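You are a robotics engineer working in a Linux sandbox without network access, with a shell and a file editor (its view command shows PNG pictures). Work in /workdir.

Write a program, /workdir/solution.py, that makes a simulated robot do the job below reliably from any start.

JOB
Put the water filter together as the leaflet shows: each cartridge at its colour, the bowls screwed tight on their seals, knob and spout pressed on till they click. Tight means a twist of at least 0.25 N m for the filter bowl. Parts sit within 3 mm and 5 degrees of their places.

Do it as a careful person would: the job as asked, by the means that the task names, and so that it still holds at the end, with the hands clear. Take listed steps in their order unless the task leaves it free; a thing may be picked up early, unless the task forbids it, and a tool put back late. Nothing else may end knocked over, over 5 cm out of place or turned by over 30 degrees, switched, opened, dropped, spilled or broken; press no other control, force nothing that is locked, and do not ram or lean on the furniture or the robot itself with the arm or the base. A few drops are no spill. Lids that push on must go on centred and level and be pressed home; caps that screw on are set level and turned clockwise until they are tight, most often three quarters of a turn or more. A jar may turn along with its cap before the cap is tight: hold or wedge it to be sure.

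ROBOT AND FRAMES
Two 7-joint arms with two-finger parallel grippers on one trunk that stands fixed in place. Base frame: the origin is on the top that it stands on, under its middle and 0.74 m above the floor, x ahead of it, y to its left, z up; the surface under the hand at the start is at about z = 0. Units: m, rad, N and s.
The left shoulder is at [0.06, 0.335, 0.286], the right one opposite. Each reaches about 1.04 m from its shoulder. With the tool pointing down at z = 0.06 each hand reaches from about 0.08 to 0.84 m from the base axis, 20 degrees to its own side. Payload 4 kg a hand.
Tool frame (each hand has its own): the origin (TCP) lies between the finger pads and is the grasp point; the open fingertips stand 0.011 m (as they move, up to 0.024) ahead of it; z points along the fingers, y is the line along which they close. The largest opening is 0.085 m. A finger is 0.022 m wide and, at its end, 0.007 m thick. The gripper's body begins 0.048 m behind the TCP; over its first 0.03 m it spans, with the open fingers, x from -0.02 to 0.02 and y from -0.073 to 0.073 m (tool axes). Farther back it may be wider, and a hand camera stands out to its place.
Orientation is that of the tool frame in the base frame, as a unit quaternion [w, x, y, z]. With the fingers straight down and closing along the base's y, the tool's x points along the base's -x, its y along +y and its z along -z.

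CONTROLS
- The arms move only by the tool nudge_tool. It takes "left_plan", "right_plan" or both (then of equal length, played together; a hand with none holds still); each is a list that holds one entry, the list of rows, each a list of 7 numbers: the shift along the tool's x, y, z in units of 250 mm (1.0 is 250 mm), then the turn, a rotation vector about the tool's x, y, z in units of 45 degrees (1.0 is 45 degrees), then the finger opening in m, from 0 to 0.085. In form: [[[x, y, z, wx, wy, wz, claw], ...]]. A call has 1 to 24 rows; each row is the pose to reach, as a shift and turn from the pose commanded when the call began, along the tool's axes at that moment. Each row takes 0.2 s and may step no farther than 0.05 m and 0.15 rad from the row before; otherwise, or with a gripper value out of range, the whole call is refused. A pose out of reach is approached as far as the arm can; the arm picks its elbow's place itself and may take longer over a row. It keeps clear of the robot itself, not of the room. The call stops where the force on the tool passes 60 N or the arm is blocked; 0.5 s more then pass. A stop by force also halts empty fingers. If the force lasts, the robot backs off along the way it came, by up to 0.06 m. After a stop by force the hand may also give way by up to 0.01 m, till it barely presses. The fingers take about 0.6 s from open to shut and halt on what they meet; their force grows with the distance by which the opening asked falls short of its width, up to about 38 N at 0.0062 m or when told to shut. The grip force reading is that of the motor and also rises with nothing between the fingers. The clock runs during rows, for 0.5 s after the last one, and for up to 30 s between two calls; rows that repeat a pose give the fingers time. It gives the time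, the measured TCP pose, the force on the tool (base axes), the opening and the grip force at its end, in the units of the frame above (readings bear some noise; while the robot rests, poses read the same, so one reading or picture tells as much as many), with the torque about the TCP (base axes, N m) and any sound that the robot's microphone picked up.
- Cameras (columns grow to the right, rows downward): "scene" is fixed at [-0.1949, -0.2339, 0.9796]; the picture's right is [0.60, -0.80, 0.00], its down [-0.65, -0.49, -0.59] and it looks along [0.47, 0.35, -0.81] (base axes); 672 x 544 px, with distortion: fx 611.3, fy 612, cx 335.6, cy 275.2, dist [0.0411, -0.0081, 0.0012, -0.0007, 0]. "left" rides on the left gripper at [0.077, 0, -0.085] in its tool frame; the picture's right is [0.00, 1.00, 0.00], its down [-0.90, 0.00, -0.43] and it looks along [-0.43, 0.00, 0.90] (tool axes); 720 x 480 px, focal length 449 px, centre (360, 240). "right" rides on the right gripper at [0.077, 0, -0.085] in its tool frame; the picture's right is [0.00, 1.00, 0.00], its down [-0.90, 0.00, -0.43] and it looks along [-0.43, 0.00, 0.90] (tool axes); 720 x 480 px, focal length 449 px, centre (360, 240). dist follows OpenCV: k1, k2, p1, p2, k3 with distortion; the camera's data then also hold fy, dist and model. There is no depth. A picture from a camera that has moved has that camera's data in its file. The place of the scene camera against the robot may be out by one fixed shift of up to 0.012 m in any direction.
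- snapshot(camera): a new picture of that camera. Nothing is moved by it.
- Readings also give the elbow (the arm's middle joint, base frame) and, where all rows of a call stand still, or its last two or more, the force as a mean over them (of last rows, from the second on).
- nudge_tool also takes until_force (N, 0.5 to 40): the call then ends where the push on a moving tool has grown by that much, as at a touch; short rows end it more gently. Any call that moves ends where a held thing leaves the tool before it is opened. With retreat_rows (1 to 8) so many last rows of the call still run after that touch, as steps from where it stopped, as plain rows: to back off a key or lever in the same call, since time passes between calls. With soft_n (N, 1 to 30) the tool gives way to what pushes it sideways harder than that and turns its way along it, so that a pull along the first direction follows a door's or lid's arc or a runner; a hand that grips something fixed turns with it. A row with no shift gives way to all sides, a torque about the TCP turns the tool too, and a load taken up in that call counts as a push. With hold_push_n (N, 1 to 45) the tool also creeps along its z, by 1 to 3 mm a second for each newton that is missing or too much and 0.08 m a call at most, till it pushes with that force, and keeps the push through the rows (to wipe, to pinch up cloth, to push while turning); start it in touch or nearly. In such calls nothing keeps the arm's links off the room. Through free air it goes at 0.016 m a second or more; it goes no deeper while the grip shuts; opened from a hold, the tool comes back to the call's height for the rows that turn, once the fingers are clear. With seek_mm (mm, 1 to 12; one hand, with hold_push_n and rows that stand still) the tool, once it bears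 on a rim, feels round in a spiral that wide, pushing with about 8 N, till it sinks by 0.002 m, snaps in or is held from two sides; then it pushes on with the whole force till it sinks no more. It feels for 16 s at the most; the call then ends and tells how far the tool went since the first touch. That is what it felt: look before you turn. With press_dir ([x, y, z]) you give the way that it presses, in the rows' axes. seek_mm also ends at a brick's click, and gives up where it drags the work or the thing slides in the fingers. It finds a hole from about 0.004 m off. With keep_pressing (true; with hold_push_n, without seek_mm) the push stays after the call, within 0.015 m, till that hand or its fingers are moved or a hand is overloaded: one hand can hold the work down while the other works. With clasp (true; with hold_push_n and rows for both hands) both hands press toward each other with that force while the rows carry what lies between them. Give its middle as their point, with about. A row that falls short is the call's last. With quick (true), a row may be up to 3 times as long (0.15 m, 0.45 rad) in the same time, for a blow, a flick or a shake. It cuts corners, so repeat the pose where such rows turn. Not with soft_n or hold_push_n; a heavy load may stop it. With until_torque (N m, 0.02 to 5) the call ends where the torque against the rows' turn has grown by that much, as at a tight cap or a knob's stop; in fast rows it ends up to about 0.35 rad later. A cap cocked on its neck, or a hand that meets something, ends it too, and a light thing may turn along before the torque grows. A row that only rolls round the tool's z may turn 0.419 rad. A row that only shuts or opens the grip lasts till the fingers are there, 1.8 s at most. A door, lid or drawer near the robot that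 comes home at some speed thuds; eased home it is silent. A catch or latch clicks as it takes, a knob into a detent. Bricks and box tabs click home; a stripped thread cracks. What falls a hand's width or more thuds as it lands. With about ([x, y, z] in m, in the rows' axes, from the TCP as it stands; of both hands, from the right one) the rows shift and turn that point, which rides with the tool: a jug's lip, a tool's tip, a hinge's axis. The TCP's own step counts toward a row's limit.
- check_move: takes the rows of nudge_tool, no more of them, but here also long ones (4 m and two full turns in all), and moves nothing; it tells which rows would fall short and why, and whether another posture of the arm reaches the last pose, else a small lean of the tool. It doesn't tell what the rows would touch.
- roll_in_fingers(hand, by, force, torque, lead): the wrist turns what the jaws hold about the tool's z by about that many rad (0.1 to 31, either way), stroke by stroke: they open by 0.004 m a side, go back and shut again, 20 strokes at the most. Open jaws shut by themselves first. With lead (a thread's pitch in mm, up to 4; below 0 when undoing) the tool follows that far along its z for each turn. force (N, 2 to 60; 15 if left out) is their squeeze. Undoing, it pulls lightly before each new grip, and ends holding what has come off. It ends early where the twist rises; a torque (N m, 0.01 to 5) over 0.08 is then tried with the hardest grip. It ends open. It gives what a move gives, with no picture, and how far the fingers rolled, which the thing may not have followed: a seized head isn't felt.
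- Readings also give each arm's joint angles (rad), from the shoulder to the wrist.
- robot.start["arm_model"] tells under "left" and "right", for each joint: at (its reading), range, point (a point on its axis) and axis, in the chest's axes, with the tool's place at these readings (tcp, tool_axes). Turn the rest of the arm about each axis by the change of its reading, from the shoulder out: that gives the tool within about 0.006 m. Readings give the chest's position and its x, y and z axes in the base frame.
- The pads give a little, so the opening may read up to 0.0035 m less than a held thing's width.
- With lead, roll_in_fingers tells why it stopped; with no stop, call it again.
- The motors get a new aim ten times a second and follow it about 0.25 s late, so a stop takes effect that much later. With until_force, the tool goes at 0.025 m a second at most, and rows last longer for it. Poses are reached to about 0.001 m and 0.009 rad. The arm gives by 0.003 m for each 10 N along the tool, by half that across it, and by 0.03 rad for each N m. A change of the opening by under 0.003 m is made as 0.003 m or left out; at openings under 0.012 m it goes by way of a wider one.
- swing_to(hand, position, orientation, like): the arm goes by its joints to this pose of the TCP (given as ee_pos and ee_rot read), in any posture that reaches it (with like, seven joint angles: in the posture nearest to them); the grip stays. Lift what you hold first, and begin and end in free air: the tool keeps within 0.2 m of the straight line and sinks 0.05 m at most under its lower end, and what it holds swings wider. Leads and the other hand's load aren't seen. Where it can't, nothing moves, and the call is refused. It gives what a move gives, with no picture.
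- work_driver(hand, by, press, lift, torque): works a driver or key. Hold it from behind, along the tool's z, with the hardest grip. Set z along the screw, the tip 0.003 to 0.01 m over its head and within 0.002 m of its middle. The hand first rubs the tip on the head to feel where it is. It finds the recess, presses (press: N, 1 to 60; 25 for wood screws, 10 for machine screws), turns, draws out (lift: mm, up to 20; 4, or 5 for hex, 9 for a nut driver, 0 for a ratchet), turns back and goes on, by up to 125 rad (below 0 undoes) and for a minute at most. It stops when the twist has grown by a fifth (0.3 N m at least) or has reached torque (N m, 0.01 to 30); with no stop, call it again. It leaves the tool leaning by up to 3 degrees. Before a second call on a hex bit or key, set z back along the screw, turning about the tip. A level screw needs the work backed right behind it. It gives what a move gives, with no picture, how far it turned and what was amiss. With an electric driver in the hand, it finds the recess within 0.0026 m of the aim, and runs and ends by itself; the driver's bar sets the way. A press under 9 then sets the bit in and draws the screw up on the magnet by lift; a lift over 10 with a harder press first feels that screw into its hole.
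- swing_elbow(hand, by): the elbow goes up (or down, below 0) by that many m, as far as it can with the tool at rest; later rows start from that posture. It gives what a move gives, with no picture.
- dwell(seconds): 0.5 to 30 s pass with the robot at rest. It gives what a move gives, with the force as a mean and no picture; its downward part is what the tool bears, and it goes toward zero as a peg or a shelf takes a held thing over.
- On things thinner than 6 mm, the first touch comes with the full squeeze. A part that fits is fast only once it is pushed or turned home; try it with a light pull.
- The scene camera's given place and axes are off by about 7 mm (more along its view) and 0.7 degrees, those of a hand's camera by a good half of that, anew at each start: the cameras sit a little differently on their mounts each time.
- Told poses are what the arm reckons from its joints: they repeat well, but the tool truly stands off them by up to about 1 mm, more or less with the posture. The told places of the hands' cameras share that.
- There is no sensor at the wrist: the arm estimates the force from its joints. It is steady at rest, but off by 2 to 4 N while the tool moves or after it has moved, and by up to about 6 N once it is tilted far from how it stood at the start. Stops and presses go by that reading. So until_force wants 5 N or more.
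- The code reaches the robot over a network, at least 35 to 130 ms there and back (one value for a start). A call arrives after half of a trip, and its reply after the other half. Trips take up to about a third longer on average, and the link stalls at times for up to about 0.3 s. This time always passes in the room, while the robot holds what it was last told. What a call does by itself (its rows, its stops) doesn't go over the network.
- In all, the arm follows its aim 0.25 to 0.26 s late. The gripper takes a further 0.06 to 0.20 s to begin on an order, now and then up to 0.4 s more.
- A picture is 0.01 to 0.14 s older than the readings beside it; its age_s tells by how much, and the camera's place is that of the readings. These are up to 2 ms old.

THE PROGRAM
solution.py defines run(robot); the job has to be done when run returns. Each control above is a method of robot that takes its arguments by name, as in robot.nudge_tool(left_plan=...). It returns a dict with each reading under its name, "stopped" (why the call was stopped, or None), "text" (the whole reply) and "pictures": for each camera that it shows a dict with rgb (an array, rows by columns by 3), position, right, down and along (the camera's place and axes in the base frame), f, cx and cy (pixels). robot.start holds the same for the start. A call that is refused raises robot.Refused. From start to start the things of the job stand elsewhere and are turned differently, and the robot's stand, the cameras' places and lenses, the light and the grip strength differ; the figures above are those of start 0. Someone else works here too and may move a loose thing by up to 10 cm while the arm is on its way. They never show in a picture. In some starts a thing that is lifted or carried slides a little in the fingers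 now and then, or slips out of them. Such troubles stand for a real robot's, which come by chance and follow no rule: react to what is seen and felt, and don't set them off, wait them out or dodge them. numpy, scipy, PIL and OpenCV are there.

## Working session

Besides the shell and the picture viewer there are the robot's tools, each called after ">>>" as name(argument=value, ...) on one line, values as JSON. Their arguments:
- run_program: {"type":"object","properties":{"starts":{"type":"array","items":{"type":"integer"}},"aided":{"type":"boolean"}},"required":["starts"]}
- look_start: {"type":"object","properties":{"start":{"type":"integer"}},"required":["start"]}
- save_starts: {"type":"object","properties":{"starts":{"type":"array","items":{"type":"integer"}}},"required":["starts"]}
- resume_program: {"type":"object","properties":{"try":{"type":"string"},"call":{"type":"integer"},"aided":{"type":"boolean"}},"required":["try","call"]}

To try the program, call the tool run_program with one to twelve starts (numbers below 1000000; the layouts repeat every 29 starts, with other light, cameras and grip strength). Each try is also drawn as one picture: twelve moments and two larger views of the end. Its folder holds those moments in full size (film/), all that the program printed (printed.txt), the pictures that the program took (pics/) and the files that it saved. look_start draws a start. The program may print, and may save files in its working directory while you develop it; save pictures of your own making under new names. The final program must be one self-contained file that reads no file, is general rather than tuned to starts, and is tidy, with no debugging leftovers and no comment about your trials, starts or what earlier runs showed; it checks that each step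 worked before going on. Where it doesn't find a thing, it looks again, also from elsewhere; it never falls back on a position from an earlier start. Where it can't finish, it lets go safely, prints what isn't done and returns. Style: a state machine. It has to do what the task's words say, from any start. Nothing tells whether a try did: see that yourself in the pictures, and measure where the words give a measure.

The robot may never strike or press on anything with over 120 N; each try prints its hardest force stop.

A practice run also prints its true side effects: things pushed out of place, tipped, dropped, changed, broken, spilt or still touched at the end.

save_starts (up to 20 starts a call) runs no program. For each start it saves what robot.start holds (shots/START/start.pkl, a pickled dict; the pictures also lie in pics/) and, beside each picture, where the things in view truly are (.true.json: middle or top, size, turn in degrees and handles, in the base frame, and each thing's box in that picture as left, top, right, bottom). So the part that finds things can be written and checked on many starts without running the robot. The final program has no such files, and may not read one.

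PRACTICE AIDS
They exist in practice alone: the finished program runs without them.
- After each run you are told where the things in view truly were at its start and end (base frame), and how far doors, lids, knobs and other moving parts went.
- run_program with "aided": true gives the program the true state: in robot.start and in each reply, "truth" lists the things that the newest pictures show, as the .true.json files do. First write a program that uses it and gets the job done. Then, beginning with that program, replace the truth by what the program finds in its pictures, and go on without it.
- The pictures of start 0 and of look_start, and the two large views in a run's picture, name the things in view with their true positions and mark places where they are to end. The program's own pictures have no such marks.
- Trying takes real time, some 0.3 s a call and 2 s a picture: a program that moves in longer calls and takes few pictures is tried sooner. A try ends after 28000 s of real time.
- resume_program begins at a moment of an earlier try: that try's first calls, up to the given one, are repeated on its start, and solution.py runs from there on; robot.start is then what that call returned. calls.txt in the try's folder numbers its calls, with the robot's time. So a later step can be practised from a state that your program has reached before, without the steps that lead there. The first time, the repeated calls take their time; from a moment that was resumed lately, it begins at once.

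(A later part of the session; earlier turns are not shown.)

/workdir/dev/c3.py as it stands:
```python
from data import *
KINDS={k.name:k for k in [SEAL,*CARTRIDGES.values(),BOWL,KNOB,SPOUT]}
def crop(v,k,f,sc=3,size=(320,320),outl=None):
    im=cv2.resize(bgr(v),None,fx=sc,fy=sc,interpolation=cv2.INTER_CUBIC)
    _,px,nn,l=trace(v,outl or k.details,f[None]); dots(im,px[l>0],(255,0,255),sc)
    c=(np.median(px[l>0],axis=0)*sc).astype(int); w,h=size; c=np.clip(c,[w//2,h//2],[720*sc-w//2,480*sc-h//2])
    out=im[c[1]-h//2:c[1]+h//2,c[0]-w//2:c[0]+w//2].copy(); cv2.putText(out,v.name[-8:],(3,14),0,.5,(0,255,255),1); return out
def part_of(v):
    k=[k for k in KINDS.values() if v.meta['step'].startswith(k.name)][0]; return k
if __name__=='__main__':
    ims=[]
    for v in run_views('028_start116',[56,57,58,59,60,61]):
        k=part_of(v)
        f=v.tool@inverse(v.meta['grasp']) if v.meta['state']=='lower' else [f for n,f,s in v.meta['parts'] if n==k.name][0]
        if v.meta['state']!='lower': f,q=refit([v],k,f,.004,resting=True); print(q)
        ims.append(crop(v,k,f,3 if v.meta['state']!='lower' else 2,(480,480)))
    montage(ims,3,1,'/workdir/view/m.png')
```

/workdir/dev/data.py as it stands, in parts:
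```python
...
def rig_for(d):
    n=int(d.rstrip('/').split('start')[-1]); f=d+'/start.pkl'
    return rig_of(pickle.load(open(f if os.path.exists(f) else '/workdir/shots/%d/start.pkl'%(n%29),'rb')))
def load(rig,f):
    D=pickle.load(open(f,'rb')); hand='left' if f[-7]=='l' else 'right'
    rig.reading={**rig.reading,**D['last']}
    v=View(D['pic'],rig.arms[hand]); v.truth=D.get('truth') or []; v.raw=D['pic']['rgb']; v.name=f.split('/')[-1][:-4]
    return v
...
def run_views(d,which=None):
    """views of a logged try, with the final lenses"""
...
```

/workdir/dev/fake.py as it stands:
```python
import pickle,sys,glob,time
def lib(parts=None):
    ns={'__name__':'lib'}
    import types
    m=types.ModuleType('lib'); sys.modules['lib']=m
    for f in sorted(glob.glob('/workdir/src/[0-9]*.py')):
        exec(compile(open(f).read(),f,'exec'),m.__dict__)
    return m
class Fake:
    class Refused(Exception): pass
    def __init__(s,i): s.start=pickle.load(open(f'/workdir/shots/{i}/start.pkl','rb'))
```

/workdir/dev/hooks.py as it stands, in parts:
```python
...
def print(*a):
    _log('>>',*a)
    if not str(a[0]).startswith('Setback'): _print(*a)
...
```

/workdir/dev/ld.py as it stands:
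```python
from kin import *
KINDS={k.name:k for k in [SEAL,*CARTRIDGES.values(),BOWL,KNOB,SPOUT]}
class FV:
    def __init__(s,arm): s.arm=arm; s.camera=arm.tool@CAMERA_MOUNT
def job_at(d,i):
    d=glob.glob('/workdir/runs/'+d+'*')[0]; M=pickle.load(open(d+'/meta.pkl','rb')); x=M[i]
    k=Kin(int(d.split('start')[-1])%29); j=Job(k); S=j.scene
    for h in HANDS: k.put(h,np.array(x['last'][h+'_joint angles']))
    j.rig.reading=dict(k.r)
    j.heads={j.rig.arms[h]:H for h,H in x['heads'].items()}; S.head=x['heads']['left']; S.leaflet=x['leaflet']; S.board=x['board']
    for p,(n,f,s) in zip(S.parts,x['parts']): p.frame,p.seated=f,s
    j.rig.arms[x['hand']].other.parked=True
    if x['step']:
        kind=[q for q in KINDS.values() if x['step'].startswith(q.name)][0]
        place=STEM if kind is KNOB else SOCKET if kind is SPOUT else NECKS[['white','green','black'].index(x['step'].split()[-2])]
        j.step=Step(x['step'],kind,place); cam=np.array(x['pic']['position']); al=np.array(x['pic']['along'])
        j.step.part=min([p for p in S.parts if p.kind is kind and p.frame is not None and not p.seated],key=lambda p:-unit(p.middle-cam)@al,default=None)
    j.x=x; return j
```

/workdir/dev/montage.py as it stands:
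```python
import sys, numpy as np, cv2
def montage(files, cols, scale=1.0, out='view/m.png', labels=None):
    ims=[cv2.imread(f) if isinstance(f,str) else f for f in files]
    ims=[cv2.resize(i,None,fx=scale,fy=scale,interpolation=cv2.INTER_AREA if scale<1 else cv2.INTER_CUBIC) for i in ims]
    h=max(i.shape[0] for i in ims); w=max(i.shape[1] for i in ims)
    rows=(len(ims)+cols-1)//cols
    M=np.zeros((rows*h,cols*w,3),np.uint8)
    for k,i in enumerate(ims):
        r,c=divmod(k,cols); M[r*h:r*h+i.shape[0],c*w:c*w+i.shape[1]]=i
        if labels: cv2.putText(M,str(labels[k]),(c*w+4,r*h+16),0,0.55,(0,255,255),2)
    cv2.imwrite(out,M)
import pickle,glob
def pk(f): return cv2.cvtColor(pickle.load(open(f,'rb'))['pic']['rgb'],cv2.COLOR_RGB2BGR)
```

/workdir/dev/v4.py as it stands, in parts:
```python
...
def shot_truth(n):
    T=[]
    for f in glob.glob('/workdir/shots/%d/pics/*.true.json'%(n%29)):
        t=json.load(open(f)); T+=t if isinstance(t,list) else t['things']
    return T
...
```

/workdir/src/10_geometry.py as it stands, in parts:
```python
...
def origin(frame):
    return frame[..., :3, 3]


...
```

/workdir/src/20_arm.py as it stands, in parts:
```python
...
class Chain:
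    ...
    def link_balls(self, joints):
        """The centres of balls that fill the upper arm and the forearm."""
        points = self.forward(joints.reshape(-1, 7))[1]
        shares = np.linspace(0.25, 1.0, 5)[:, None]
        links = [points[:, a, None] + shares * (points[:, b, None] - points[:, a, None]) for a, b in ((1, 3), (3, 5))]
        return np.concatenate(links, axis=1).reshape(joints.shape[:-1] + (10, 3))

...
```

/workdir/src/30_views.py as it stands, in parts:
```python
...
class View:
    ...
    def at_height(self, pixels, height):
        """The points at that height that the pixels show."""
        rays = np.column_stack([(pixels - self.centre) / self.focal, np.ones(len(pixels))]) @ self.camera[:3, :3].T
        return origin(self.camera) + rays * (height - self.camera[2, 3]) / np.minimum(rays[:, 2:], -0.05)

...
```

View /workdir/runs/032_start161/film.png

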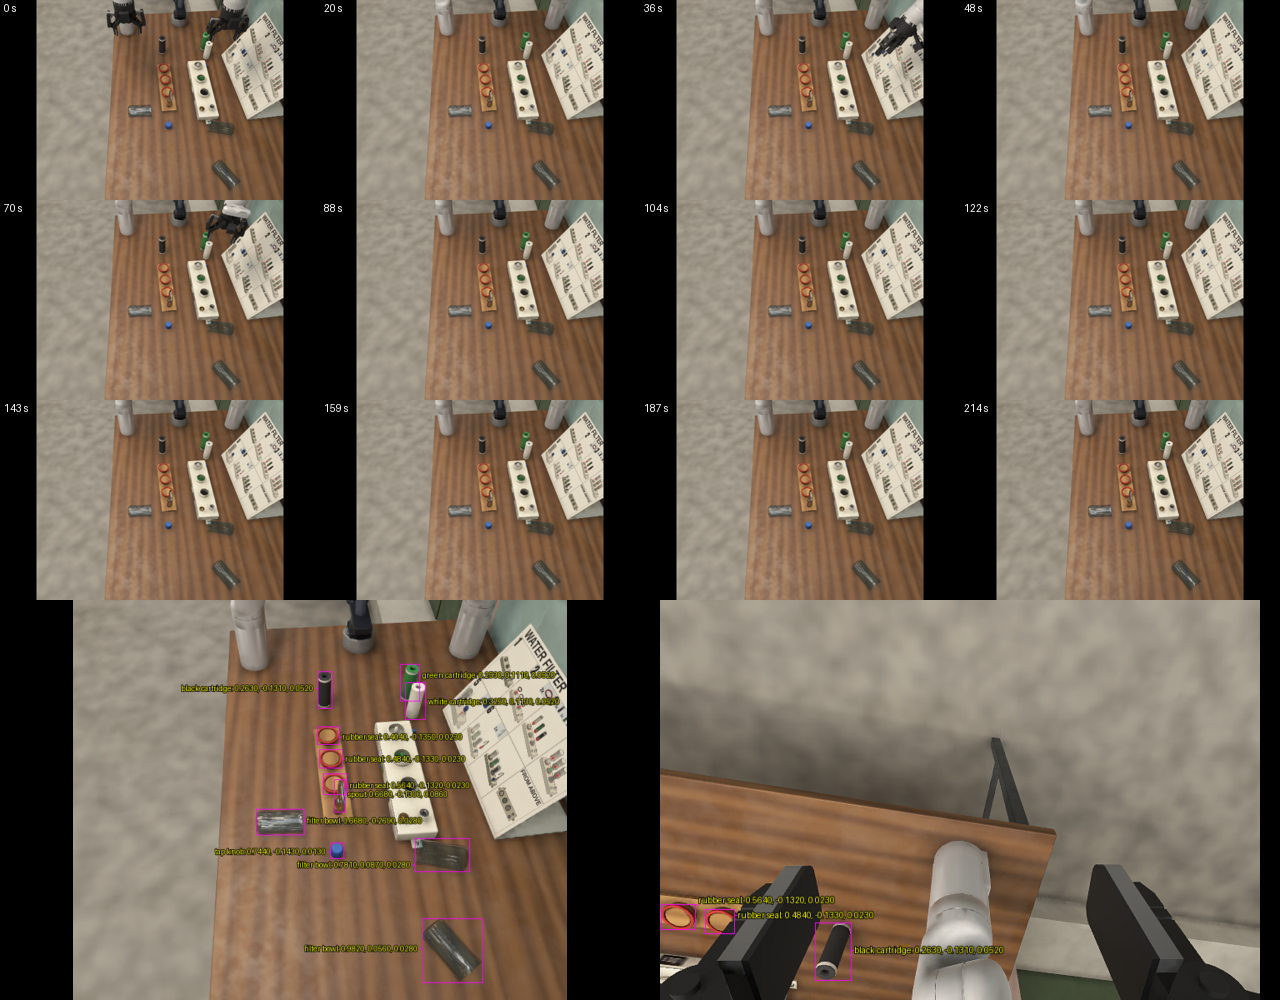

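View /workdir/runs/032_start165/film.png

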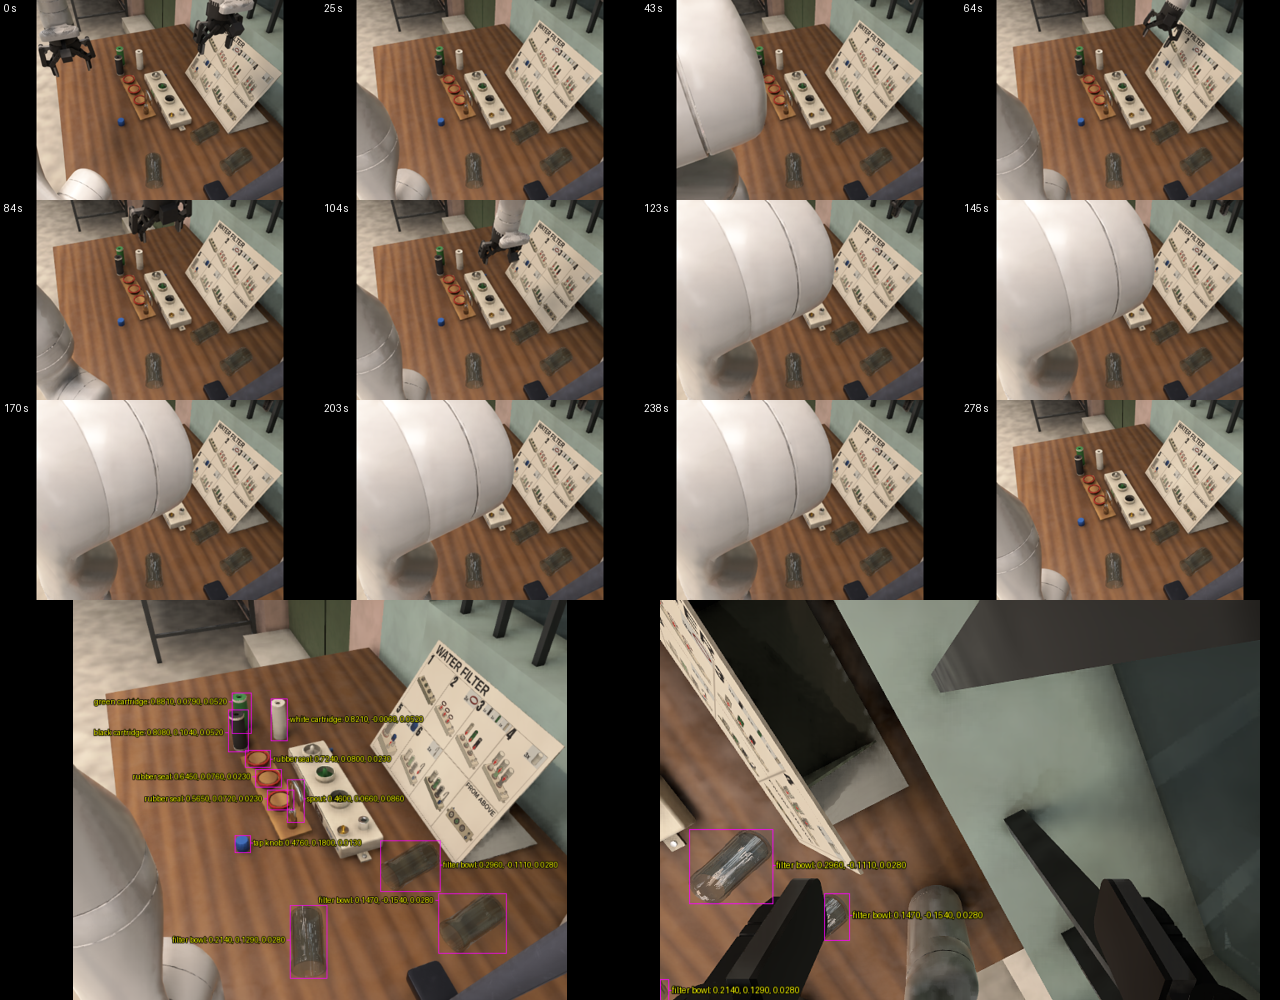

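```bash
cd /workdir/dev; cat c6.py data.py; cat > w1.py <<'E'
from data import *
for d in ('032_start161','032_start165'):
    M=pickle.load(open(f'/workdir/runs/{d}/meta.pkl','rb'))
    print(d,len(M))
    for i,x in enumerate(M[:24]):
        print(i,x['hand'],x['state'],np.round(x['pic']['position'],2),np.round(x['pic']['along'],2),np.round(x['last'][x['hand']+'_joint angles'],2), 'head',{k:origin(v).round(3) for k,v in x['heads'].items()}, None if x['leaflet'] is None else origin(x['leaflet']).round(3))
E
python w1.py; head -50 ../runs/032_start165/log.txt | cut -c1-220
```

```text
from c3 import *
ims=[]
for a in sys.argv[1:]:
    d,ii=a.split(':')
    for v in run_views(d,[int(i) for i in ii.split(',')]):
        im=bgr(v); cv2.putText(im,v.name[-8:]+' '+v.meta['state'],(3,18),0,.6,(0,255,255),2); ims.append(im)
montage(ims,3 if len(ims)>4 else 2,0.7 if len(ims)>4 else 1,'/workdir/view/m.png')
import sys,glob,pickle,os,time; sys.path.insert(0,'/workdir/dev')
from fake import lib,Fake
from montage import montage
m=lib(); globals().update({k:v for k,v in m.__dict__.items() if not k.startswith('__')})
def rig_of(start):
    class R: 
        class Refused(Exception): pass
    r=R(); r.start=start; return Rig(r)
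def rig_for(d):
    n=int(d.rstrip('/').split('start')[-1]); f=d+'/start.pkl'
    return rig_of(pickle.load(open(f if os.path.exists(f) else '/workdir/shots/%d/start.pkl'%(n%29),'rb')))
def load(rig,f):
    D=pickle.load(open(f,'rb')); hand='left' if f[-7]=='l' else 'right'
    rig.reading={**rig.reading,**D['last']}
    v=View(D['pic'],rig.arms[hand]); v.truth=D.get('truth') or []; v.raw=D['pic']['rgb']; v.name=f.split('/')[-1][:-4]
    return v
def bgr(v): return cv2.cvtColor(v.raw,cv2.COLOR_RGB2BGR)
def layers(v,solids=()):
    L=v.layers; im=np.zeros(v.raw.shape,np.float32)
    for k,c in (('red',(0,0,255)),('green',(0,255,0)),('blue',(255,0,0)),('grey',(130,130,130))): im+=L[k][...,None]*np.array(c,np.float32)
    c=v.clear(solids); im[c==0]=im[c==0]*.5+np.array([70,0,70]); return np.clip(im,0,255).astype(np.uint8)
def dots(im,uv,col=(255,0,255),sc=1):
    for u in np.reshape(uv,(-1,2)):
        if np.all(np.abs(u)<5000): cv2.circle(im,(int(round((u[0]+.5)*sc-.5)),int(round((u[1]+.5)*sc-.5))),0 if sc==1 else 1,col,-1)
    return im
def run_views(d,which=None):
    """views of a logged try, with the final lenses"""
    d=glob.glob('/workdir/runs/'+d+'*')[0]; r=rig_for(d); M=pickle.load(open(d+'/meta.pkl','rb'))
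    files=sorted([f for f in glob.glob(d+'/pics/*.png') if not os.path.basename(f).startswith('000_')],key=lambda f:int(os.path.basename(f).split('_')[0]))
    assert len(files)>=len(M),(len(files),len(M))
    for x in M: r.arms[x['hand']].lens=x['lens']
    for i,(x,f) in enumerate(zip(M,files)):
        if which is None or (which(x) if callable(which) else i in which):
            r.reading={**r.reading,**x['last']}; rgb=cv2.cvtColor(cv2.imread(f),cv2.COLOR_BGR2RGB)
            v=View({**x['pic'],'rgb':rgb},r.arms[x['hand']]); v.raw=rgb; v.truth=x['truth']; v.meta=x; v.name='%s#%d'%(d.split('/')[-1],i); v.index=i
            yield v
032_start161 68
0 right survey [ 0.36 -0.33  0.62] [-0.09 -0.05 -0.99] [ 0.05 -0.34 -0.    1.51  0.06  1.62 -0.03] head {} None
1 left survey [0.36 0.33 0.62] [-0.1   0.05 -0.99] [-0.2  -0.33 -0.12  1.5  -0.01  1.62  0.08] head {} None
2 right survey [ 0.36 -0.08  0.58] [-0.1   0.14 -0.98] [ 0.2  -0.1  -0.65  1.45  0.11  1.44 -0.87] head {} None
3 left take_stock [0.58 0.03 0.41] [-0.2   0.15 -0.97] [ 0.24  0.47 -0.42  1.3   0.2   1.22 -0.03] head {} [0.526 0.31  0.   ]
4 left take_stock [0.64 0.24 0.35] [-0.3  -0.58 -0.76] [-0.1   0.5  -0.27  1.4  -0.32  1.14 -0.54] head {} [0.526 0.31  0.   ]
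5 right survey [ 0.36 -0.33  0.62] [-0.1  -0.05 -0.99] [-0.26 -0.34 -0.15  1.51 -0.04  1.62  0.1 ] head {'left': array([0.508, 0.046, 0.   ])} None
6 left survey [0.36 0.33 0.62] [-0.1   0.04 -0.99] [-0.26 -0.34 -0.14  1.5  -0.04  1.62  0.11] head {'left': array([0.508, 0.046, 0.   ])} None
7 right survey [ 0.36 -0.08  0.58] [-0.1   0.13 -0.99] [ 0.94 -0.09 -0.03  1.47  0.21  1.46 -0.99] head {'left': array([0.508, 0.046, 0.   ])} None
8 left take_stock [0.42 0.05 0.39] [ 0.44  0.11 -0.89] [ 0.17  0.34 -0.39  1.52  0.02  1.09  1.86] head {'left': array([0.508, 0.046, 0.   ])} [0.524 0.312 0.001]
9 left take_stock [0.53 0.16 0.39] [ 0.15 -0.46 -0.88] [ 0.69  0.59  0.51  1.09 -0.32  1.49 -2.12] head {'left': array([0.508, 0.046, 0.   ])} [0.524 0.312 0.001]
10 right survey [ 0.36 -0.33  0.62] [-0.1  -0.05 -0.99] [-0.51 -0.35 -0.26  1.5  -0.13  1.63  0.23] head {'left': array([ 0.509,  0.045, -0.   ])} None
11 right survey [ 0.36 -0.33  0.62] [-0.1  -0.05 -0.99] [-0.51 -0.35 -0.26  1.5  -0.13  1.63  0.23] head {'left': array([ 0.509,  0.045, -0.   ])} None
12 right survey [ 0.36 -0.33  0.62] [-0.1  -0.05 -0.99] [-0.51 -0.35 -0.26  1.5  -0.13  1.63  0.23] head {'left': array([ 0.509,  0.045, -0.   ])} None
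13 right survey [ 0.36 -0.33  0.62] [-0.1  -0.05 -0.99] [-0.51 -0.35 -0.26  1.5  -0.13  1.63  0.23] head {'left': array([ 0.509,  0.045, -0.   ])} None
14 right survey [ 0.36 -0.33  0.62] [-0.1  -0.05 -0.99] [-0.51 -0.35 -0.26  1.5  -0.13  1.63  0.23] head {'left': array([ 0.509,  0.045, -0.   ])} None
15 right survey [ 0.36 -0.33  0.62] [-0.1  -0.05 -0.99] [-0.51 -0.35 -0.26  1.5  -0.13  1.63  0.23] head {'left': array([ 0.509,  0.045, -0.   ])} None
16 right survey [ 0.36 -0.33  0.62] [-0.1  -0.05 -0.99] [-0.51 -0.35 -0.26  1.5  -0.13  1.63  0.23] head {'left': array([ 0.509,  0.045, -0.   ])} None
17 right survey [ 0.36 -0.33  0.62] [-0.1  -0.05 -0.99] [-0.51 -0.35 -0.26  1.5  -0.13  1.63  0.23] head {'left': array([ 0.509,  0.045, -0.   ])} None
18 right survey [ 0.36 -0.33  0.62] [-0.1  -0.05 -0.99] [-0.51 -0.35 -0.26  1.5  -0.13  1.63  0.23] head {'left': array([ 0.509,  0.045, -0.   ])} None
19 right survey [ 0.36 -0.33  0.62] [-0.1  -0.05 -0.99] [-0.51 -0.35 -0.26  1.5  -0.13  1.63  0.23] head {'left': array([ 0.509,  0.045, -0.   ])} None
20 right survey [ 0.36 -0.33  0.62] [-0.1  -0.05 -0.99] [-0.51 -0.35 -0.26  1.5  -0.13  1.63  0.23] head {'left': array([ 0.509,  0.045, -0.   ])} None
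21 right survey [ 0.36 -0.33  0.62] [-0.1  -0.05 -0.99] [-0.51 -0.35 -0.26  1.5  -0.13  1.63  0.23] head {'left': array([ 0.509,  0.045, -0.   ])} None
22 right survey [ 0.36 -0.33  0.62] [-0.1  -0.05 -0.99] [-0.51 -0.35 -0.26  1.5  -0.13  1.63  0.23] head {'left': array([ 0.509,  0.045, -0.   ])} None
23 right survey [ 0.36 -0.33  0.62] [-0.1  -0.05 -0.99] [-0.51 -0.35 -0.26  1.5  -0.13  1.63  0.23] head {'left': array([ 0.509,  0.045, -0.   ])} None
032_start165 72
0 left survey [0.36 0.33 0.62] [-0.1   0.05 -0.99] [ 0.05 -0.34 -0.    1.51  0.06  1.62 -0.03] head {} None
1 right survey [ 0.36 -0.33  0.62] [-0.09 -0.05 -0.99] [-0.43 -0.35 -0.22  1.5  -0.1   1.63  0.19] head {} None
2 left survey [0.36 0.08 0.58] [-0.1  -0.13 -0.99] [ 0.2  -0.09 -0.67  1.45  0.13  1.44 -0.9 ] head {} None
3 right take_stock [ 0.58 -0.03  0.41] [-0.2  -0.15 -0.97] [ 0.13  0.5  -0.64  1.31  0.32  1.24 -0.13] head {} [ 0.482 -0.304 -0.   ]
4 right take_stock [ 0.43 -0.12  0.39] [ 0.29  0.34 -0.89] [ 0.68  0.35 -0.09  1.47  0.27  1.22 -2.61] head {} [ 0.482 -0.304 -0.   ]
5 left survey [0.36 0.33 0.62] [-0.1   0.05 -0.99] [-0.26 -0.34 -0.16  1.51 -0.04  1.62  0.1 ] head {'right': array([ 0.59 , -0.046, -0.   ])} None
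6 left survey [0.36 0.33 0.62] [-0.1   0.05 -0.99] [-0.26 -0.34 -0.15  1.5  -0.04  1.62  0.11] head {'right': array([ 0.59 , -0.046, -0.   ])} None
7 right survey [ 0.36 -0.33  0.62] [-0.09 -0.05 -0.99] [ 0.26 -0.34  0.1   1.51  0.14  1.63 -0.12] head {'right': array([ 0.59 , -0.046, -0.   ])} None
8 left survey [0.36 0.08 0.58] [-0.1  -0.14 -0.99] [ 0.9  -0.09 -0.06  1.47  0.2   1.45 -0.98] head {'right': array([ 0.59 , -0.046, -0.   ])} None
9 right take_stock [ 0.61 -0.24  0.35] [-0.3   0.58 -0.76] [ 0.18  0.43  0.16  1.5  -0.53  1.18 -0.37] head {'right': array([ 0.59 , -0.046, -0.   ])} [ 0.483 -0.304  0.001]
10 right take_stock [0.43 0.03 0.39] [ 0.29 -0.34 -0.89] [ 0.48  0.31 -0.26  1.54  0.19  1.08  0.98] head {'right': array([ 0.59 , -0.046, -0.   ])} [ 0.483 -0.304  0.001]
11 left survey [0.36 0.33 0.62] [-0.09  0.05 -0.99] [-0.61 -0.37 -0.3   1.5  -0.16  1.63  0.27] head {'right': array([ 0.59 , -0.045, -0.   ])} None
12 right survey [ 0.36 -0.33  0.62] [-0.09 -0.05 -0.99] [ 0.1  -0.34  0.02  1.52  0.08  1.62 -0.05] head {'right': array([ 0.59 , -0.045, -0.   ])} None
13 left survey [0.36 0.08 0.58] [-0.1  -0.13 -0.99] [ 0.92 -0.09 -0.04  1.47  0.2   1.46 -0.98] head {'right': array([ 0.59 , -0.045, -0.   ])} None
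14 right take_stock [ 0.35 -0.05  0.35] [ 0.68  0.   -0.73] [ 0.6   0.28 -0.22  1.64  0.33  1.03  2.2 ] head {'right': array([ 0.59 , -0.045, -0.   ])} [ 0.484 -0.303  0.001]
15 right take_stock [0.47 0.15 0.35] [ 0.09 -0.65 -0.75] [1.11 0.66 0.24 1.1  0.29 1.45 0.19] head {'right': array([ 0.59 , -0.045, -0.   ])} [ 0.484 -0.303  0.001]
16 left survey [0.36 0.33 0.62] [-0.1   0.05 -0.99] [-0.58 -0.36 -0.29  1.5  -0.15  1.63  0.26] head {'right': array([ 0.59 , -0.045, -0.   ])} None
17 left survey [0.36 0.33 0.62] [-0.09  0.05 -0.99] [-0.57 -0.36 -0.29  1.5  -0.15  1.64  0.26] head {'right': array([ 0.59 , -0.045, -0.   ])} None
18 left survey [0.36 0.33 0.62] [-0.09  0.05 -0.99] [-0.57 -0.36 -0.29  1.5  -0.15  1.64  0.26] head {'right': array([ 0.59 , -0.045, -0.   ])} None
19 left survey [0.36 0.33 0.62] [-0.09  0.05 -0.99] [-0.57 -0.36 -0.29  1.5  -0.15  1.63  0.26] head {'right': array([ 0.59 , -0.045, -0.   ])} None
20 left survey [0.36 0.33 0.62] [-0.09  0.05 -0.99] [-0.57 -0.36 -0.29  1.5  -0.15  1.63  0.26] head {'right': array([ 0.59 , -0.045, -0.   ])} None
21 left survey [0.36 0.33 0.62] [-0.09  0.05 -0.99] [-0.57 -0.36 -0.29  1.5  -0.15  1.63  0.26] head {'right': array([ 0.59 , -0.045, -0.   ])} None
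22 left survey [0.36 0.33 0.62] [-0.09  0.05 -0.99] [-0.57 -0.36 -0.29  1.5  -0.15  1.63  0.26] head {'right': array([ 0.59 , -0.045, -0.   ])} None
23 left survey [0.36 0.33 0.62] [-0.09  0.05 -0.99] [-0.57 -0.36 -0.29  1.5  -0.15  1.63  0.26] head {'right': array([ 0.59 , -0.045, -0.   ])} None
/workdir/runs/032_start165
   0.0 survey  #0
   4.3    swing 
   8.5    swing 
  19.0 take_stock  #3
  32.0 >> The left hand leaves out a look at the head: the right arm finds no way to a resting place.
  32.0 >> The left hand leaves out a look at the head: the right arm finds no way to a resting place.
  32.0 >> Setback in take_stock: the left camera can't be brought to see the head.
  32.0 recover  #5
  32.0 survey  #5
  41.6   !!  stopped in row 14 (right hand): the arm was blocked (upper arm on something outside); the commanded pose is now the measured one 
  41.6 >> Setback in survey: the right hand was stopped: stopped in row 14 (right hand): the arm was blocked (upper arm on something outside); the commanded pose is now the measured one.
  41.6 recover  #6
  41.6 survey  #6
  48.0    swing 
  50.4    swing 
  50.4 take_stock  #9
  55.2    swing 
  57.9    swing 
  61.6    swing 
  68.9 >> The left hand leaves out a look at the head: the right arm finds no way to a resting place.
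  68.9 >> The left hand leaves out a look at the head: the right arm finds no way to a resting place.
  68.9 >> Setback in take_stock: the left camera can't be brought to see the head.
  68.9 recover  #11
  68.9 survey  #11
  81.5    swing 
  84.2    swing 
  84.2 take_stock  #14
  90.8    swing 
  93.4    swing 
  97.2    swing 
 107.5 >> The left hand leaves out a look at the head: the right arm finds no way to a resting place.
 107.5 >> The left hand leaves out a look at the head: the right arm finds no way to a resting place.
 107.5 >> Setback in take_stock: the left camera can't be brought to see the head.
 107.5 recover  #16
 107.5 survey  #16
 117.0   !!  stopped in row 12 (right hand): the arm was blocked (upper arm on something outside); the commanded pose is now the measured one 
 117.0 >> Setback in survey: the right hand was stopped: stopped in row 12 (right hand): the arm was blocked (upper arm on something outside); the commanded pose is now the measured one.
 117.0 recover  #17
 117.0 survey  #17
 119.1   !!  stopped in row 2 (right hand): the arm was blocked (upper arm on something outside); the commanded pose is now the measured one 
 119.1 >> Setback in survey: the right hand was stopped: stopped in row 2 (right hand): the arm was blocked (upper arm on something outside); the commanded pose is now the measured one.
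 119.1 recover  #18
 119.1 survey  #18
 122.0   !!  stopped in row 2 (right hand): the arm was blocked (upper arm on something outside); the commanded pose is now the measured one 
 122.0 >> Setback in survey: the right hand was stopped: stopped in row 2 (right hand): the arm was blocked (upper arm on something outside); the commanded pose is now the measured one.
 122.0 recover  #19
 122.0 survey  #19
 124.1   !!  stopped in row 2 (right hand): the arm was blocked (upper arm on something outside); the commanded pose is now the measured one 
 124.1 >> Setback in survey: the right hand was stopped: stopped in row 2 (right hand): the arm was blocked (upper arm on something outside); the commanded pose is now the measured one.
```

```bash
cd /workdir/dev; python c6.py 032_start161:1,6 032_start165:1,7 && echo ok; grep -n "blocked" ../runs/032_start161/calls.txt | head -3; sed -n 1,12p ../runs/032_start161/calls.txt | cut -c1-300
```

```text
ok
1 0.9 s nudge_tool
2 5.2 s swing_to
3 9.6 s swing_to
4 9.7 s snapshot
5 9.9 s check_move
6 12.9 s nudge_tool
7 15.9 s nudge_tool
8 16.1 s snapshot
9 16.2 s check_move
10 17.1 s nudge_tool
11 17.2 s check_move
12 19.9 s nudge_tool
```

View /workdir/view/m.png

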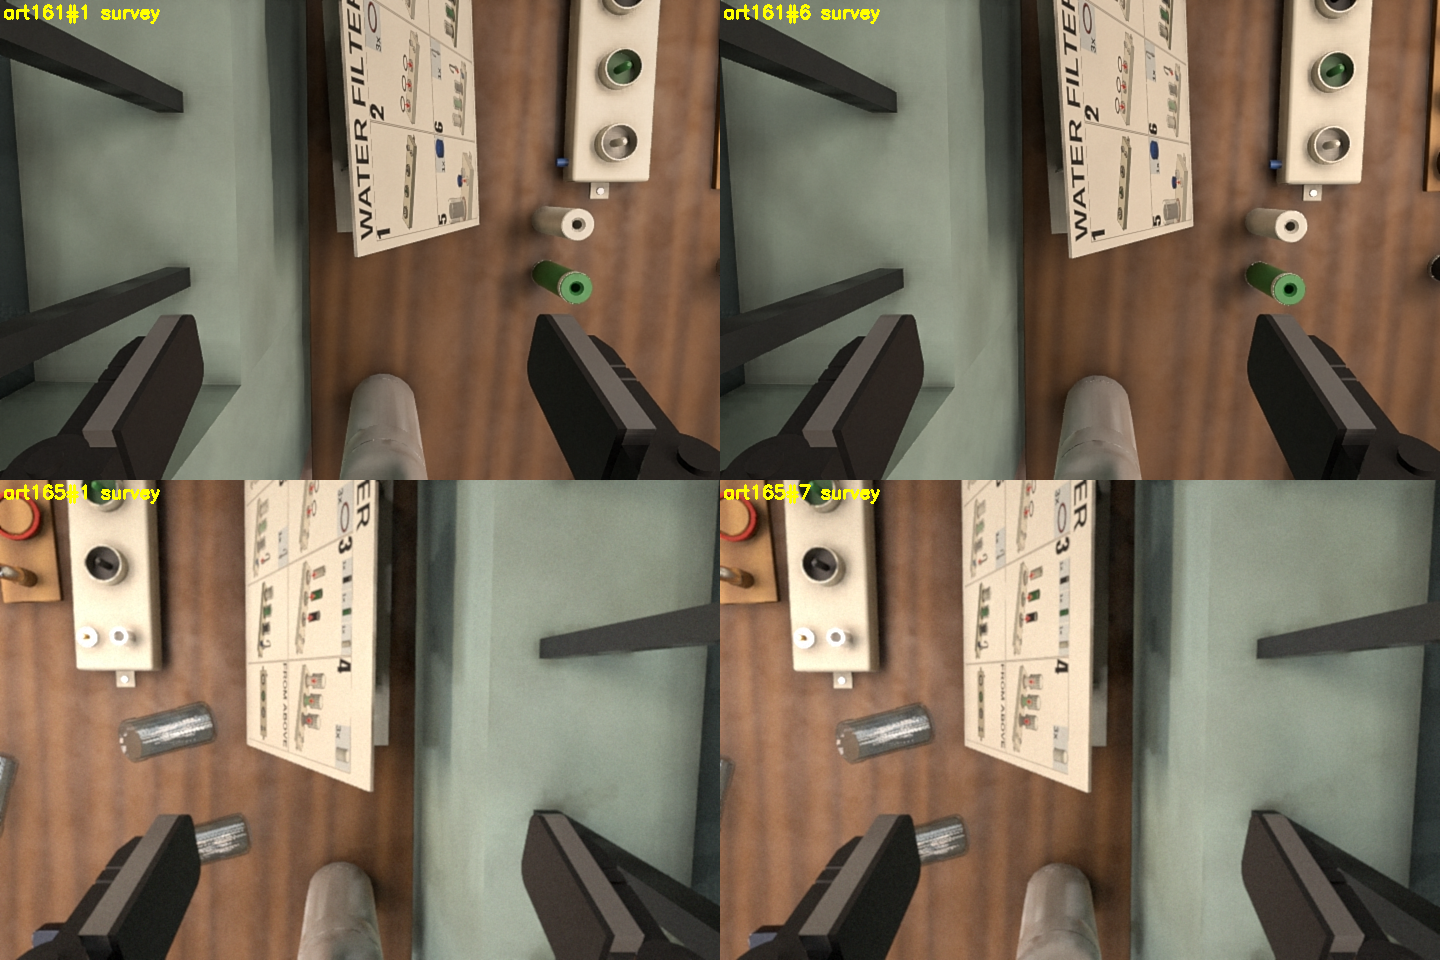

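```bash
cd /workdir/dev; cat > w2.py <<'E'
from ld import *
for d,i,h in (('032_start161',11,'left'),('032_start161',30,'left'),('032_start165',6,'right'),('032_start165',18,'right'),('032_start165',40,'right')):
    M=pickle.load(open(f'/workdir/runs/{d}/meta.pkl','rb')); r=rig_for('/workdir/runs/'+d)
    q=np.array(M[i]['last'][h+'_joint angles']); c=r.arms[h].chain
    print(d,i,q.round(2),'elbow',M[i]['last'][h+'_elbow'],'balls max |y|',np.abs(c.link_balls(q)[:,1]).round(3))
print(c.points.round(4),c.low,c.high)
for d,i in (('032_start161',1),('032_start165',1)):
    v=next(run_views(d,[i]))
    px={'032_start161':[[308,100],[310,400]],'032_start165':[[416,100],[414,400]]}[d]
    print(v.at_height(np.array(px,float),0.0).round(3))
E
python w2.py
```

```text
032_start161 11 [ 0.64 -0.18  0.38  1.54  0.14  1.5  -0.71] elbow [0.0059, 0.3779, 0.7] balls max |y| [0.345 0.353 0.361 0.369 0.377 0.356 0.34  0.325 0.309 0.293]
032_start161 30 [ 0.64 -0.18  0.37  1.54  0.24  1.59 -0.47] elbow [0.0059, 0.3779, 0.7] balls max |y| [0.345 0.353 0.361 0.369 0.377 0.355 0.339 0.322 0.305 0.289]
032_start165 6 [ 0.23 -0.3   0.07  1.54  0.11  1.57 -0.26] elbow [-0.059, -0.3631, 0.6881] balls max |y| [0.342 0.347 0.353 0.358 0.363 0.35  0.341 0.331 0.321 0.312]
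032_start165 18 [ 0.79 -0.19  0.4   1.57  0.27  1.53 -0.15] elbow [0.0101, -0.3891, 0.699] balls max |y| [0.347 0.358 0.368 0.378 0.389 0.358 0.335 0.311 0.288 0.265]
032_start165 40 [ 0.56 -0.23  0.22  1.51  0.22  1.66 -0.24] elbow [-0.017, -0.3849, 0.6959] balls max |y| [0.347 0.356 0.366 0.375 0.384 0.358 0.338 0.318 0.299 0.279]
[[ 0.06   -0.3298  0.1575]
 [ 0.0609 -0.3351  0.2858]
 [ 0.0898 -0.3366  0.4943]
 [ 0.1136 -0.3268  0.7032]
 [ 0.272  -0.1922  0.6865]
 [ 0.3544 -0.1262  0.6778]
 [ 0.3543 -0.126   0.5103]] [-3.05433 -2.19911 -3.05433  0.03491 -3.05433 -2.04204 -3.05433] [3.05433 2.19911 3.05433 2.53073 3.05433 2.04204 3.05433]
[[0.482 0.431 0.   ]
 [0.057 0.441 0.   ]]
[[ 0.498 -0.433  0.   ]
 [ 0.075 -0.442  0.   ]]
```

```bash
cd /workdir/dev; grep -l "kin import\|ld import" *.py; cat v4.py | head -40; cat ed.py; for f in $(grep -l "kin import" *.py | grep -v "ld.py"); do echo "== $f"; cat $f; done
```

```text
d1.py
ld.py
p1.py
w2.py
from data import *
import json
def shot_truth(n):
    T=[]
    for f in glob.glob('/workdir/shots/%d/pics/*.true.json'%(n%29)):
        t=json.load(open(f)); T+=t if isinstance(t,list) else t['things']
    return T
if __name__=='__main__':
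  for d in sorted(glob.glob('/workdir/runs/025_*'+(sys.argv[1] if sys.argv[1:] else ''))):
    shown=[]
    n=int(d.split('start')[1]); r=rig_for(d); vs=[load(r,f) for f in sorted(glob.glob(d+'/s[012]_*.pkl'))]
    T={(t['name'],tuple(t['centre'])):t for t in shot_truth(n)+sum([v.truth for v in vs],[])}.values()
    v4=[v for v in vs if v.name[1]!='1']
    t0=time.time(); H=find_head(v4); t1=time.time()
    if H is None: print(n,'NO HEAD'); continue
    for h in HANDS: Hh,q=fit([v for v in vs if v.arm.name==h],HEAD_STAGES,H,FLAT_PLAY,calibrate=True)
    H=Hh
    Lf=find_leaflet(v4,H); t2=time.time(); lt=[t for t in T if t['name']=='leaflet']
    out='%d head %s q%.2f %s'%(n,origin(H).round(3)[:2],q,[int(round(c[0]/.088)) for c in (neck_colours(v4,H) or {}).values()])
    if lt and Lf is not None: out+=' leaf rel %s err %s %.1f'%(carry(inverse(H),lt[0]['centre']).round(2)[:2],((origin(Lf)-lt[0]['centre'])*1000).round()[:2],np.degrees(wrap(heading(axis(Lf,0))-np.radians(lt[0]['yaw']))))
    else: out+=' leaf %s'%(Lf is not None)
    S=head_solids(H)+(leaflet_solids(Lf) if Lf is not None else [])
    for k in [SEAL,*CARTRIDGES.values(),BOWL,KNOB]:
        F=find_parts(v4,k,S); tt=[t for t in T if k.name in t['name']]
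        out+=' |%s'%k.name[:5]
        for q,f in F:
            shown.append((k,f,q))
            e=min(norm(carry(f,k.middle)-t['centre']) for t in tt); out+=' %.2f:%.0f'%(q,e*1000)
        if k is SEAL:
            B=find_board(v4,[f for _,f in F]); bt=[t for t in T if 'board' in t['name']]
            if bt: out+=' board %.0f %.0f'%(norm(carry(B,[.032,0,.016])-bt[0]['centre'])*1000,np.degrees(wrap(heading(axis(B,0))-np.radians(bt[0]['yaw']))))
    print(out,'t %.1f %.1f %.1f'%(t1-t0,t2-t1,time.time()-t2),flush=True)
    if sys.argv[1:]:
        ims=[]
        for v in v4:
            im=layers(v,S)
            for k,f,q in shown:
                _,px,nn,l=trace(v,k.outline,f[None]); dots(im,px[l>0],(0,255,255)); cv2.putText(im,'%s %.2f'%(k.name[:2],q),tuple(np.clip(px[0,0],-999,9999).astype(int).tolist()),0,.45,(255,255,0),1)
            ims.append(im)
        montage(ims,2,1,'/workdir/view/m.png')
class F:
    def __init__(s,n): import glob; s.p=glob.glob('/workdir/src/%s*'%n)[0]; s.s=open(s.p).read()
    def rep(s,a,b):
        assert s.s.count(a)==1,(s.s.count(a),a); s.s=s.s.replace(a,b); return s
    def cut(s,a,b,new):
        assert s.s.count(a)==1,(s.s.count(a),a); i=s.s.index(a); j=s.s.index(b,i) if b else len(s.s); s.s=s.s[:i]+new+s.s[j:]; return s
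    def save(s): open(s.p,'w').write(s.s)
== p1.py
from kin import *
import cProfile,pstats
M=pickle.load(open('/workdir/runs/026_start117/meta.pkl','rb')); x=M[-1]
k=Kin(117%29); j=Job(k)
j.scene.head=x['heads']['left']; j.scene.leaflet=x['leaflet']
class FV:
    def __init__(s,arm): s.arm=arm; s.camera=arm.tool@CAMERA_MOUNT
Arm.snapshot=lambda s:FV(s)
for h in HANDS: k.put(h,np.array(M[2]['last'][h+'_joint angles']))
j.rig.reading=dict(k.r)
_t=Arm.travel
def tr(s,g,sol):
    t=time.time(); r=_t(s,g,sol); print('  travel',s.name,r,round(time.time()-t,2),origin(g).round(2),axis(g).round(2),s.joints.round(2)); return r
Arm.travel=tr
def f():
  for arm in sorted(j.arms,key=lambda arm:abs(arm.tool[1,3])):
    views=[]
    for xx,tilt in ((0.04, 0.1), (0.13, 0.35), (-0.04, 0.35), (0.1, 0.35), (0.0, 0.35)):
        t=time.time(); views.append(j.look([arm],carry(j.scene.head,[xx,0,.05]),.29,tilt,views,variety=3.)); print(arm.name,round(time.time()-t,2))
cProfile.run('f()','/tmp/prof'); pstats.Stats('/tmp/prof').sort_stats('cumtime').print_stats(18)
```

```bash
cd /workdir/dev; cat fake.py | head -20; cat > w3.py <<'E'
from v4 import *
import collections
for n in range(29):
    T={(t['name'],tuple(t['centre'])):t for t in shot_truth(n)}.values()
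    print(n,dict(collections.Counter(t['name'].split()[-1] for t in T)))
for t in {(t['name'],tuple(t['centre'])):t for t in shot_truth(16)}.values(): print({k:v for k,v in t.items() if k!='box'})
E
python w3.py | cut -c1-260
```

```text
import pickle,sys,glob,time
def lib(parts=None):
    ns={'__name__':'lib'}
    import types
    m=types.ModuleType('lib'); sys.modules['lib']=m
    for f in sorted(glob.glob('/workdir/src/[0-9]*.py')):
        exec(compile(open(f).read(),f,'exec'),m.__dict__)
    return m
class Fake:
    class Refused(Exception): pass
    def __init__(s,i): s.start=pickle.load(open(f'/workdir/shots/{i}/start.pkl','rb'))
0 {'seal': 3, 'cartridge': 3, 'bowl': 3, 'spout': 1, 'knob': 1, 'leaflet': 1, 'board': 1}
1 {'seal': 3, 'cartridge': 3, 'bowl': 3, 'spout': 1, 'knob': 1, 'leaflet': 1, 'board': 1}
2 {'seal': 3, 'cartridge': 3, 'bowl': 3, 'spout': 1, 'knob': 1, 'leaflet': 1, 'board': 1}
3 {'seal': 3, 'cartridge': 3, 'bowl': 3, 'spout': 1, 'knob': 1, 'leaflet': 1, 'board': 1}
4 {'seal': 3, 'cartridge': 3, 'bowl': 3, 'spout': 1, 'knob': 1, 'leaflet': 1, 'board': 1}
5 {'seal': 3, 'cartridge': 3, 'bowl': 3, 'spout': 1, 'knob': 1, 'leaflet': 1, 'board': 1}
6 {'seal': 3, 'cartridge': 3, 'bowl': 3, 'spout': 1, 'knob': 1, 'leaflet': 1, 'board': 1}
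7 {'seal': 3, 'cartridge': 3, 'bowl': 3, 'spout': 1, 'knob': 1, 'leaflet': 1, 'board': 1}
8 {'seal': 3, 'cartridge': 3, 'bowl': 3, 'spout': 1, 'knob': 1, 'leaflet': 1, 'board': 1}
9 {'seal': 2, 'cartridge': 3, 'bowl': 3, 'spout': 1, 'knob': 1, 'leaflet': 1, 'board': 1}
10 {'seal': 3, 'cartridge': 3, 'bowl': 3, 'spout': 1, 'knob': 1, 'leaflet': 1}
11 {'seal': 3, 'cartridge': 3, 'bowl': 3, 'spout': 1, 'knob': 1, 'leaflet': 1, 'board': 1}
12 {'seal': 3, 'cartridge': 3, 'bowl': 3, 'spout': 1, 'knob': 1, 'leaflet': 1, 'board': 1}
13 {'seal': 3, 'cartridge': 3, 'bowl': 3, 'spout': 1, 'knob': 1, 'leaflet': 1, 'board': 1}
14 {'seal': 3, 'cartridge': 3, 'bowl': 3, 'spout': 1, 'knob': 1, 'leaflet': 1, 'board': 1}
15 {'seal': 3, 'cartridge': 3, 'bowl': 3, 'spout': 1, 'knob': 1, 'leaflet': 1, 'board': 1}
16 {'seal': 3, 'cartridge': 3, 'bowl': 3, 'spout': 1, 'knob': 1, 'leaflet': 1, 'board': 1}
17 {'seal': 3, 'cartridge': 3, 'bowl': 3, 'spout': 1, 'knob': 1, 'leaflet': 1, 'board': 1}
18 {'seal': 2, 'cartridge': 3, 'bowl': 3, 'spout': 1, 'knob': 1, 'leaflet': 1, 'board': 1}
19 {'seal': 3, 'cartridge': 3, 'bowl': 3, 'spout': 1, 'leaflet': 1}
20 {'seal': 3, 'cartridge': 3, 'bowl': 3, 'spout': 1, 'knob': 1, 'leaflet': 1, 'board': 1}
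21 {'seal': 3, 'cartridge': 3, 'bowl': 3, 'spout': 1, 'knob': 1, 'leaflet': 1, 'board': 1}
22 {'seal': 3, 'cartridge': 3, 'bowl': 3, 'spout': 1, 'knob': 1, 'leaflet': 1, 'board': 1}
23 {'seal': 3, 'cartridge': 3, 'bowl': 3, 'spout': 1, 'knob': 1, 'leaflet': 1, 'board': 1}
24 {'seal': 3, 'cartridge': 3, 'bowl': 3, 'spout': 1, 'leaflet': 1, 'board': 1}
25 {'seal': 3, 'cartridge': 3, 'bowl': 3, 'spout': 1, 'knob': 1, 'leaflet': 1, 'board': 1}
26 {'seal': 3, 'cartridge': 3, 'bowl': 3, 'spout': 1, 'knob': 1, 'leaflet': 1, 'board': 1}
27 {'seal': 3, 'cartridge': 3, 'bowl': 3, 'spout': 1, 'knob': 1, 'leaflet': 1, 'board': 1}
28 {'seal': 3, 'cartridge': 3, 'bowl': 3, 'spout': 1, 'knob': 1, 'leaflet': 1, 'board': 1}
{'name': 'rubber seal', 'centre': [0.404, -0.135, 0.023], 'size': [0.059, 0.058, 0.005], 'yaw': 1.0, 'tilt': 0, 'foot_top_z': [0.02, 0.025]}
{'name': 'white cartridge', 'centre': [0.325, 0.113, 0.052], 'size': [0.036, 0.034, 0.104], 'yaw': -33.0, 'tilt': 0, 'foot_top_z': [0.0, 0.104]}
{'name': 'rubber seal', 'centre': [0.484, -0.133, 0.023], 'size': [0.059, 0.058, 0.005], 'yaw': 1.0, 'tilt': 0, 'foot_top_z': [0.02, 0.025]}
{'name': 'green cartridge', 'centre': [0.253, 0.111, 0.052], 'size': [0.036, 0.034, 0.104], 'yaw': -177.0, 'tilt': 0, 'foot_top_z': [0.0, 0.104]}
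{'name': 'rubber seal', 'centre': [0.564, -0.132, 0.023], 'size': [0.059, 0.058, 0.005], 'yaw': 1.0, 'tilt': 0, 'foot_top_z': [0.02, 0.025]}
{'name': 'black cartridge', 'centre': [0.263, -0.131, 0.052], 'size': [0.036, 0.034, 0.104], 'yaw': 59.0, 'tilt': 0, 'foot_top_z': [0.0, 0.104]}
{'name': 'filter bowl', 'centre': [0.668, -0.269, 0.028], 'size': [0.058, 0.057, 0.107], 'yaw': -2.0, 'tilt': 90, 'foot_top_z': [0.0, 0.057]}
{'name': 'filter bowl', 'centre': [0.781, 0.087, 0.028], 'size': [0.058, 0.057, 0.107], 'yaw': 165.0, 'tilt': 90, 'foot_top_z': [0.0, 0.057]}
{'name': 'filter bowl', 'centre': [0.982, 0.056, 0.028], 'size': [0.058, 0.057, 0.107], 'yaw': -58.0, 'tilt': 90, 'foot_top_z': [0.0, 0.057]}
{'name': 'spout', 'centre': [0.668, -0.13, 0.086], 'size': [0.017, 0.074, 0.151], 'yaw': 91.0, 'tilt': 2, 'foot_top_z': [0.009, 0.163]}
{'name': 'tap knob', 'centre': [0.744, -0.143, 0.013], 'size': [0.028, 0.028, 0.025], 'yaw': 157.0, 'tilt': 0, 'foot_top_z': [0.0, 0.025]}
{'name': 'leaflet', 'centre': [0.523, 0.31, 0.133], 'size': [0.42, 0.193, 0.265], 'yaw': 3.0, 'tilt': 0, 'foot_top_z': [0.0, 0.265]}
{'name': 'parts board', 'centre': [0.516, -0.133, 0.016], 'size': [0.3, 0.072, 0.032], 'yaw': 1.0, 'tilt': 0, 'foot_top_z': [0.0, 0.032]}
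```

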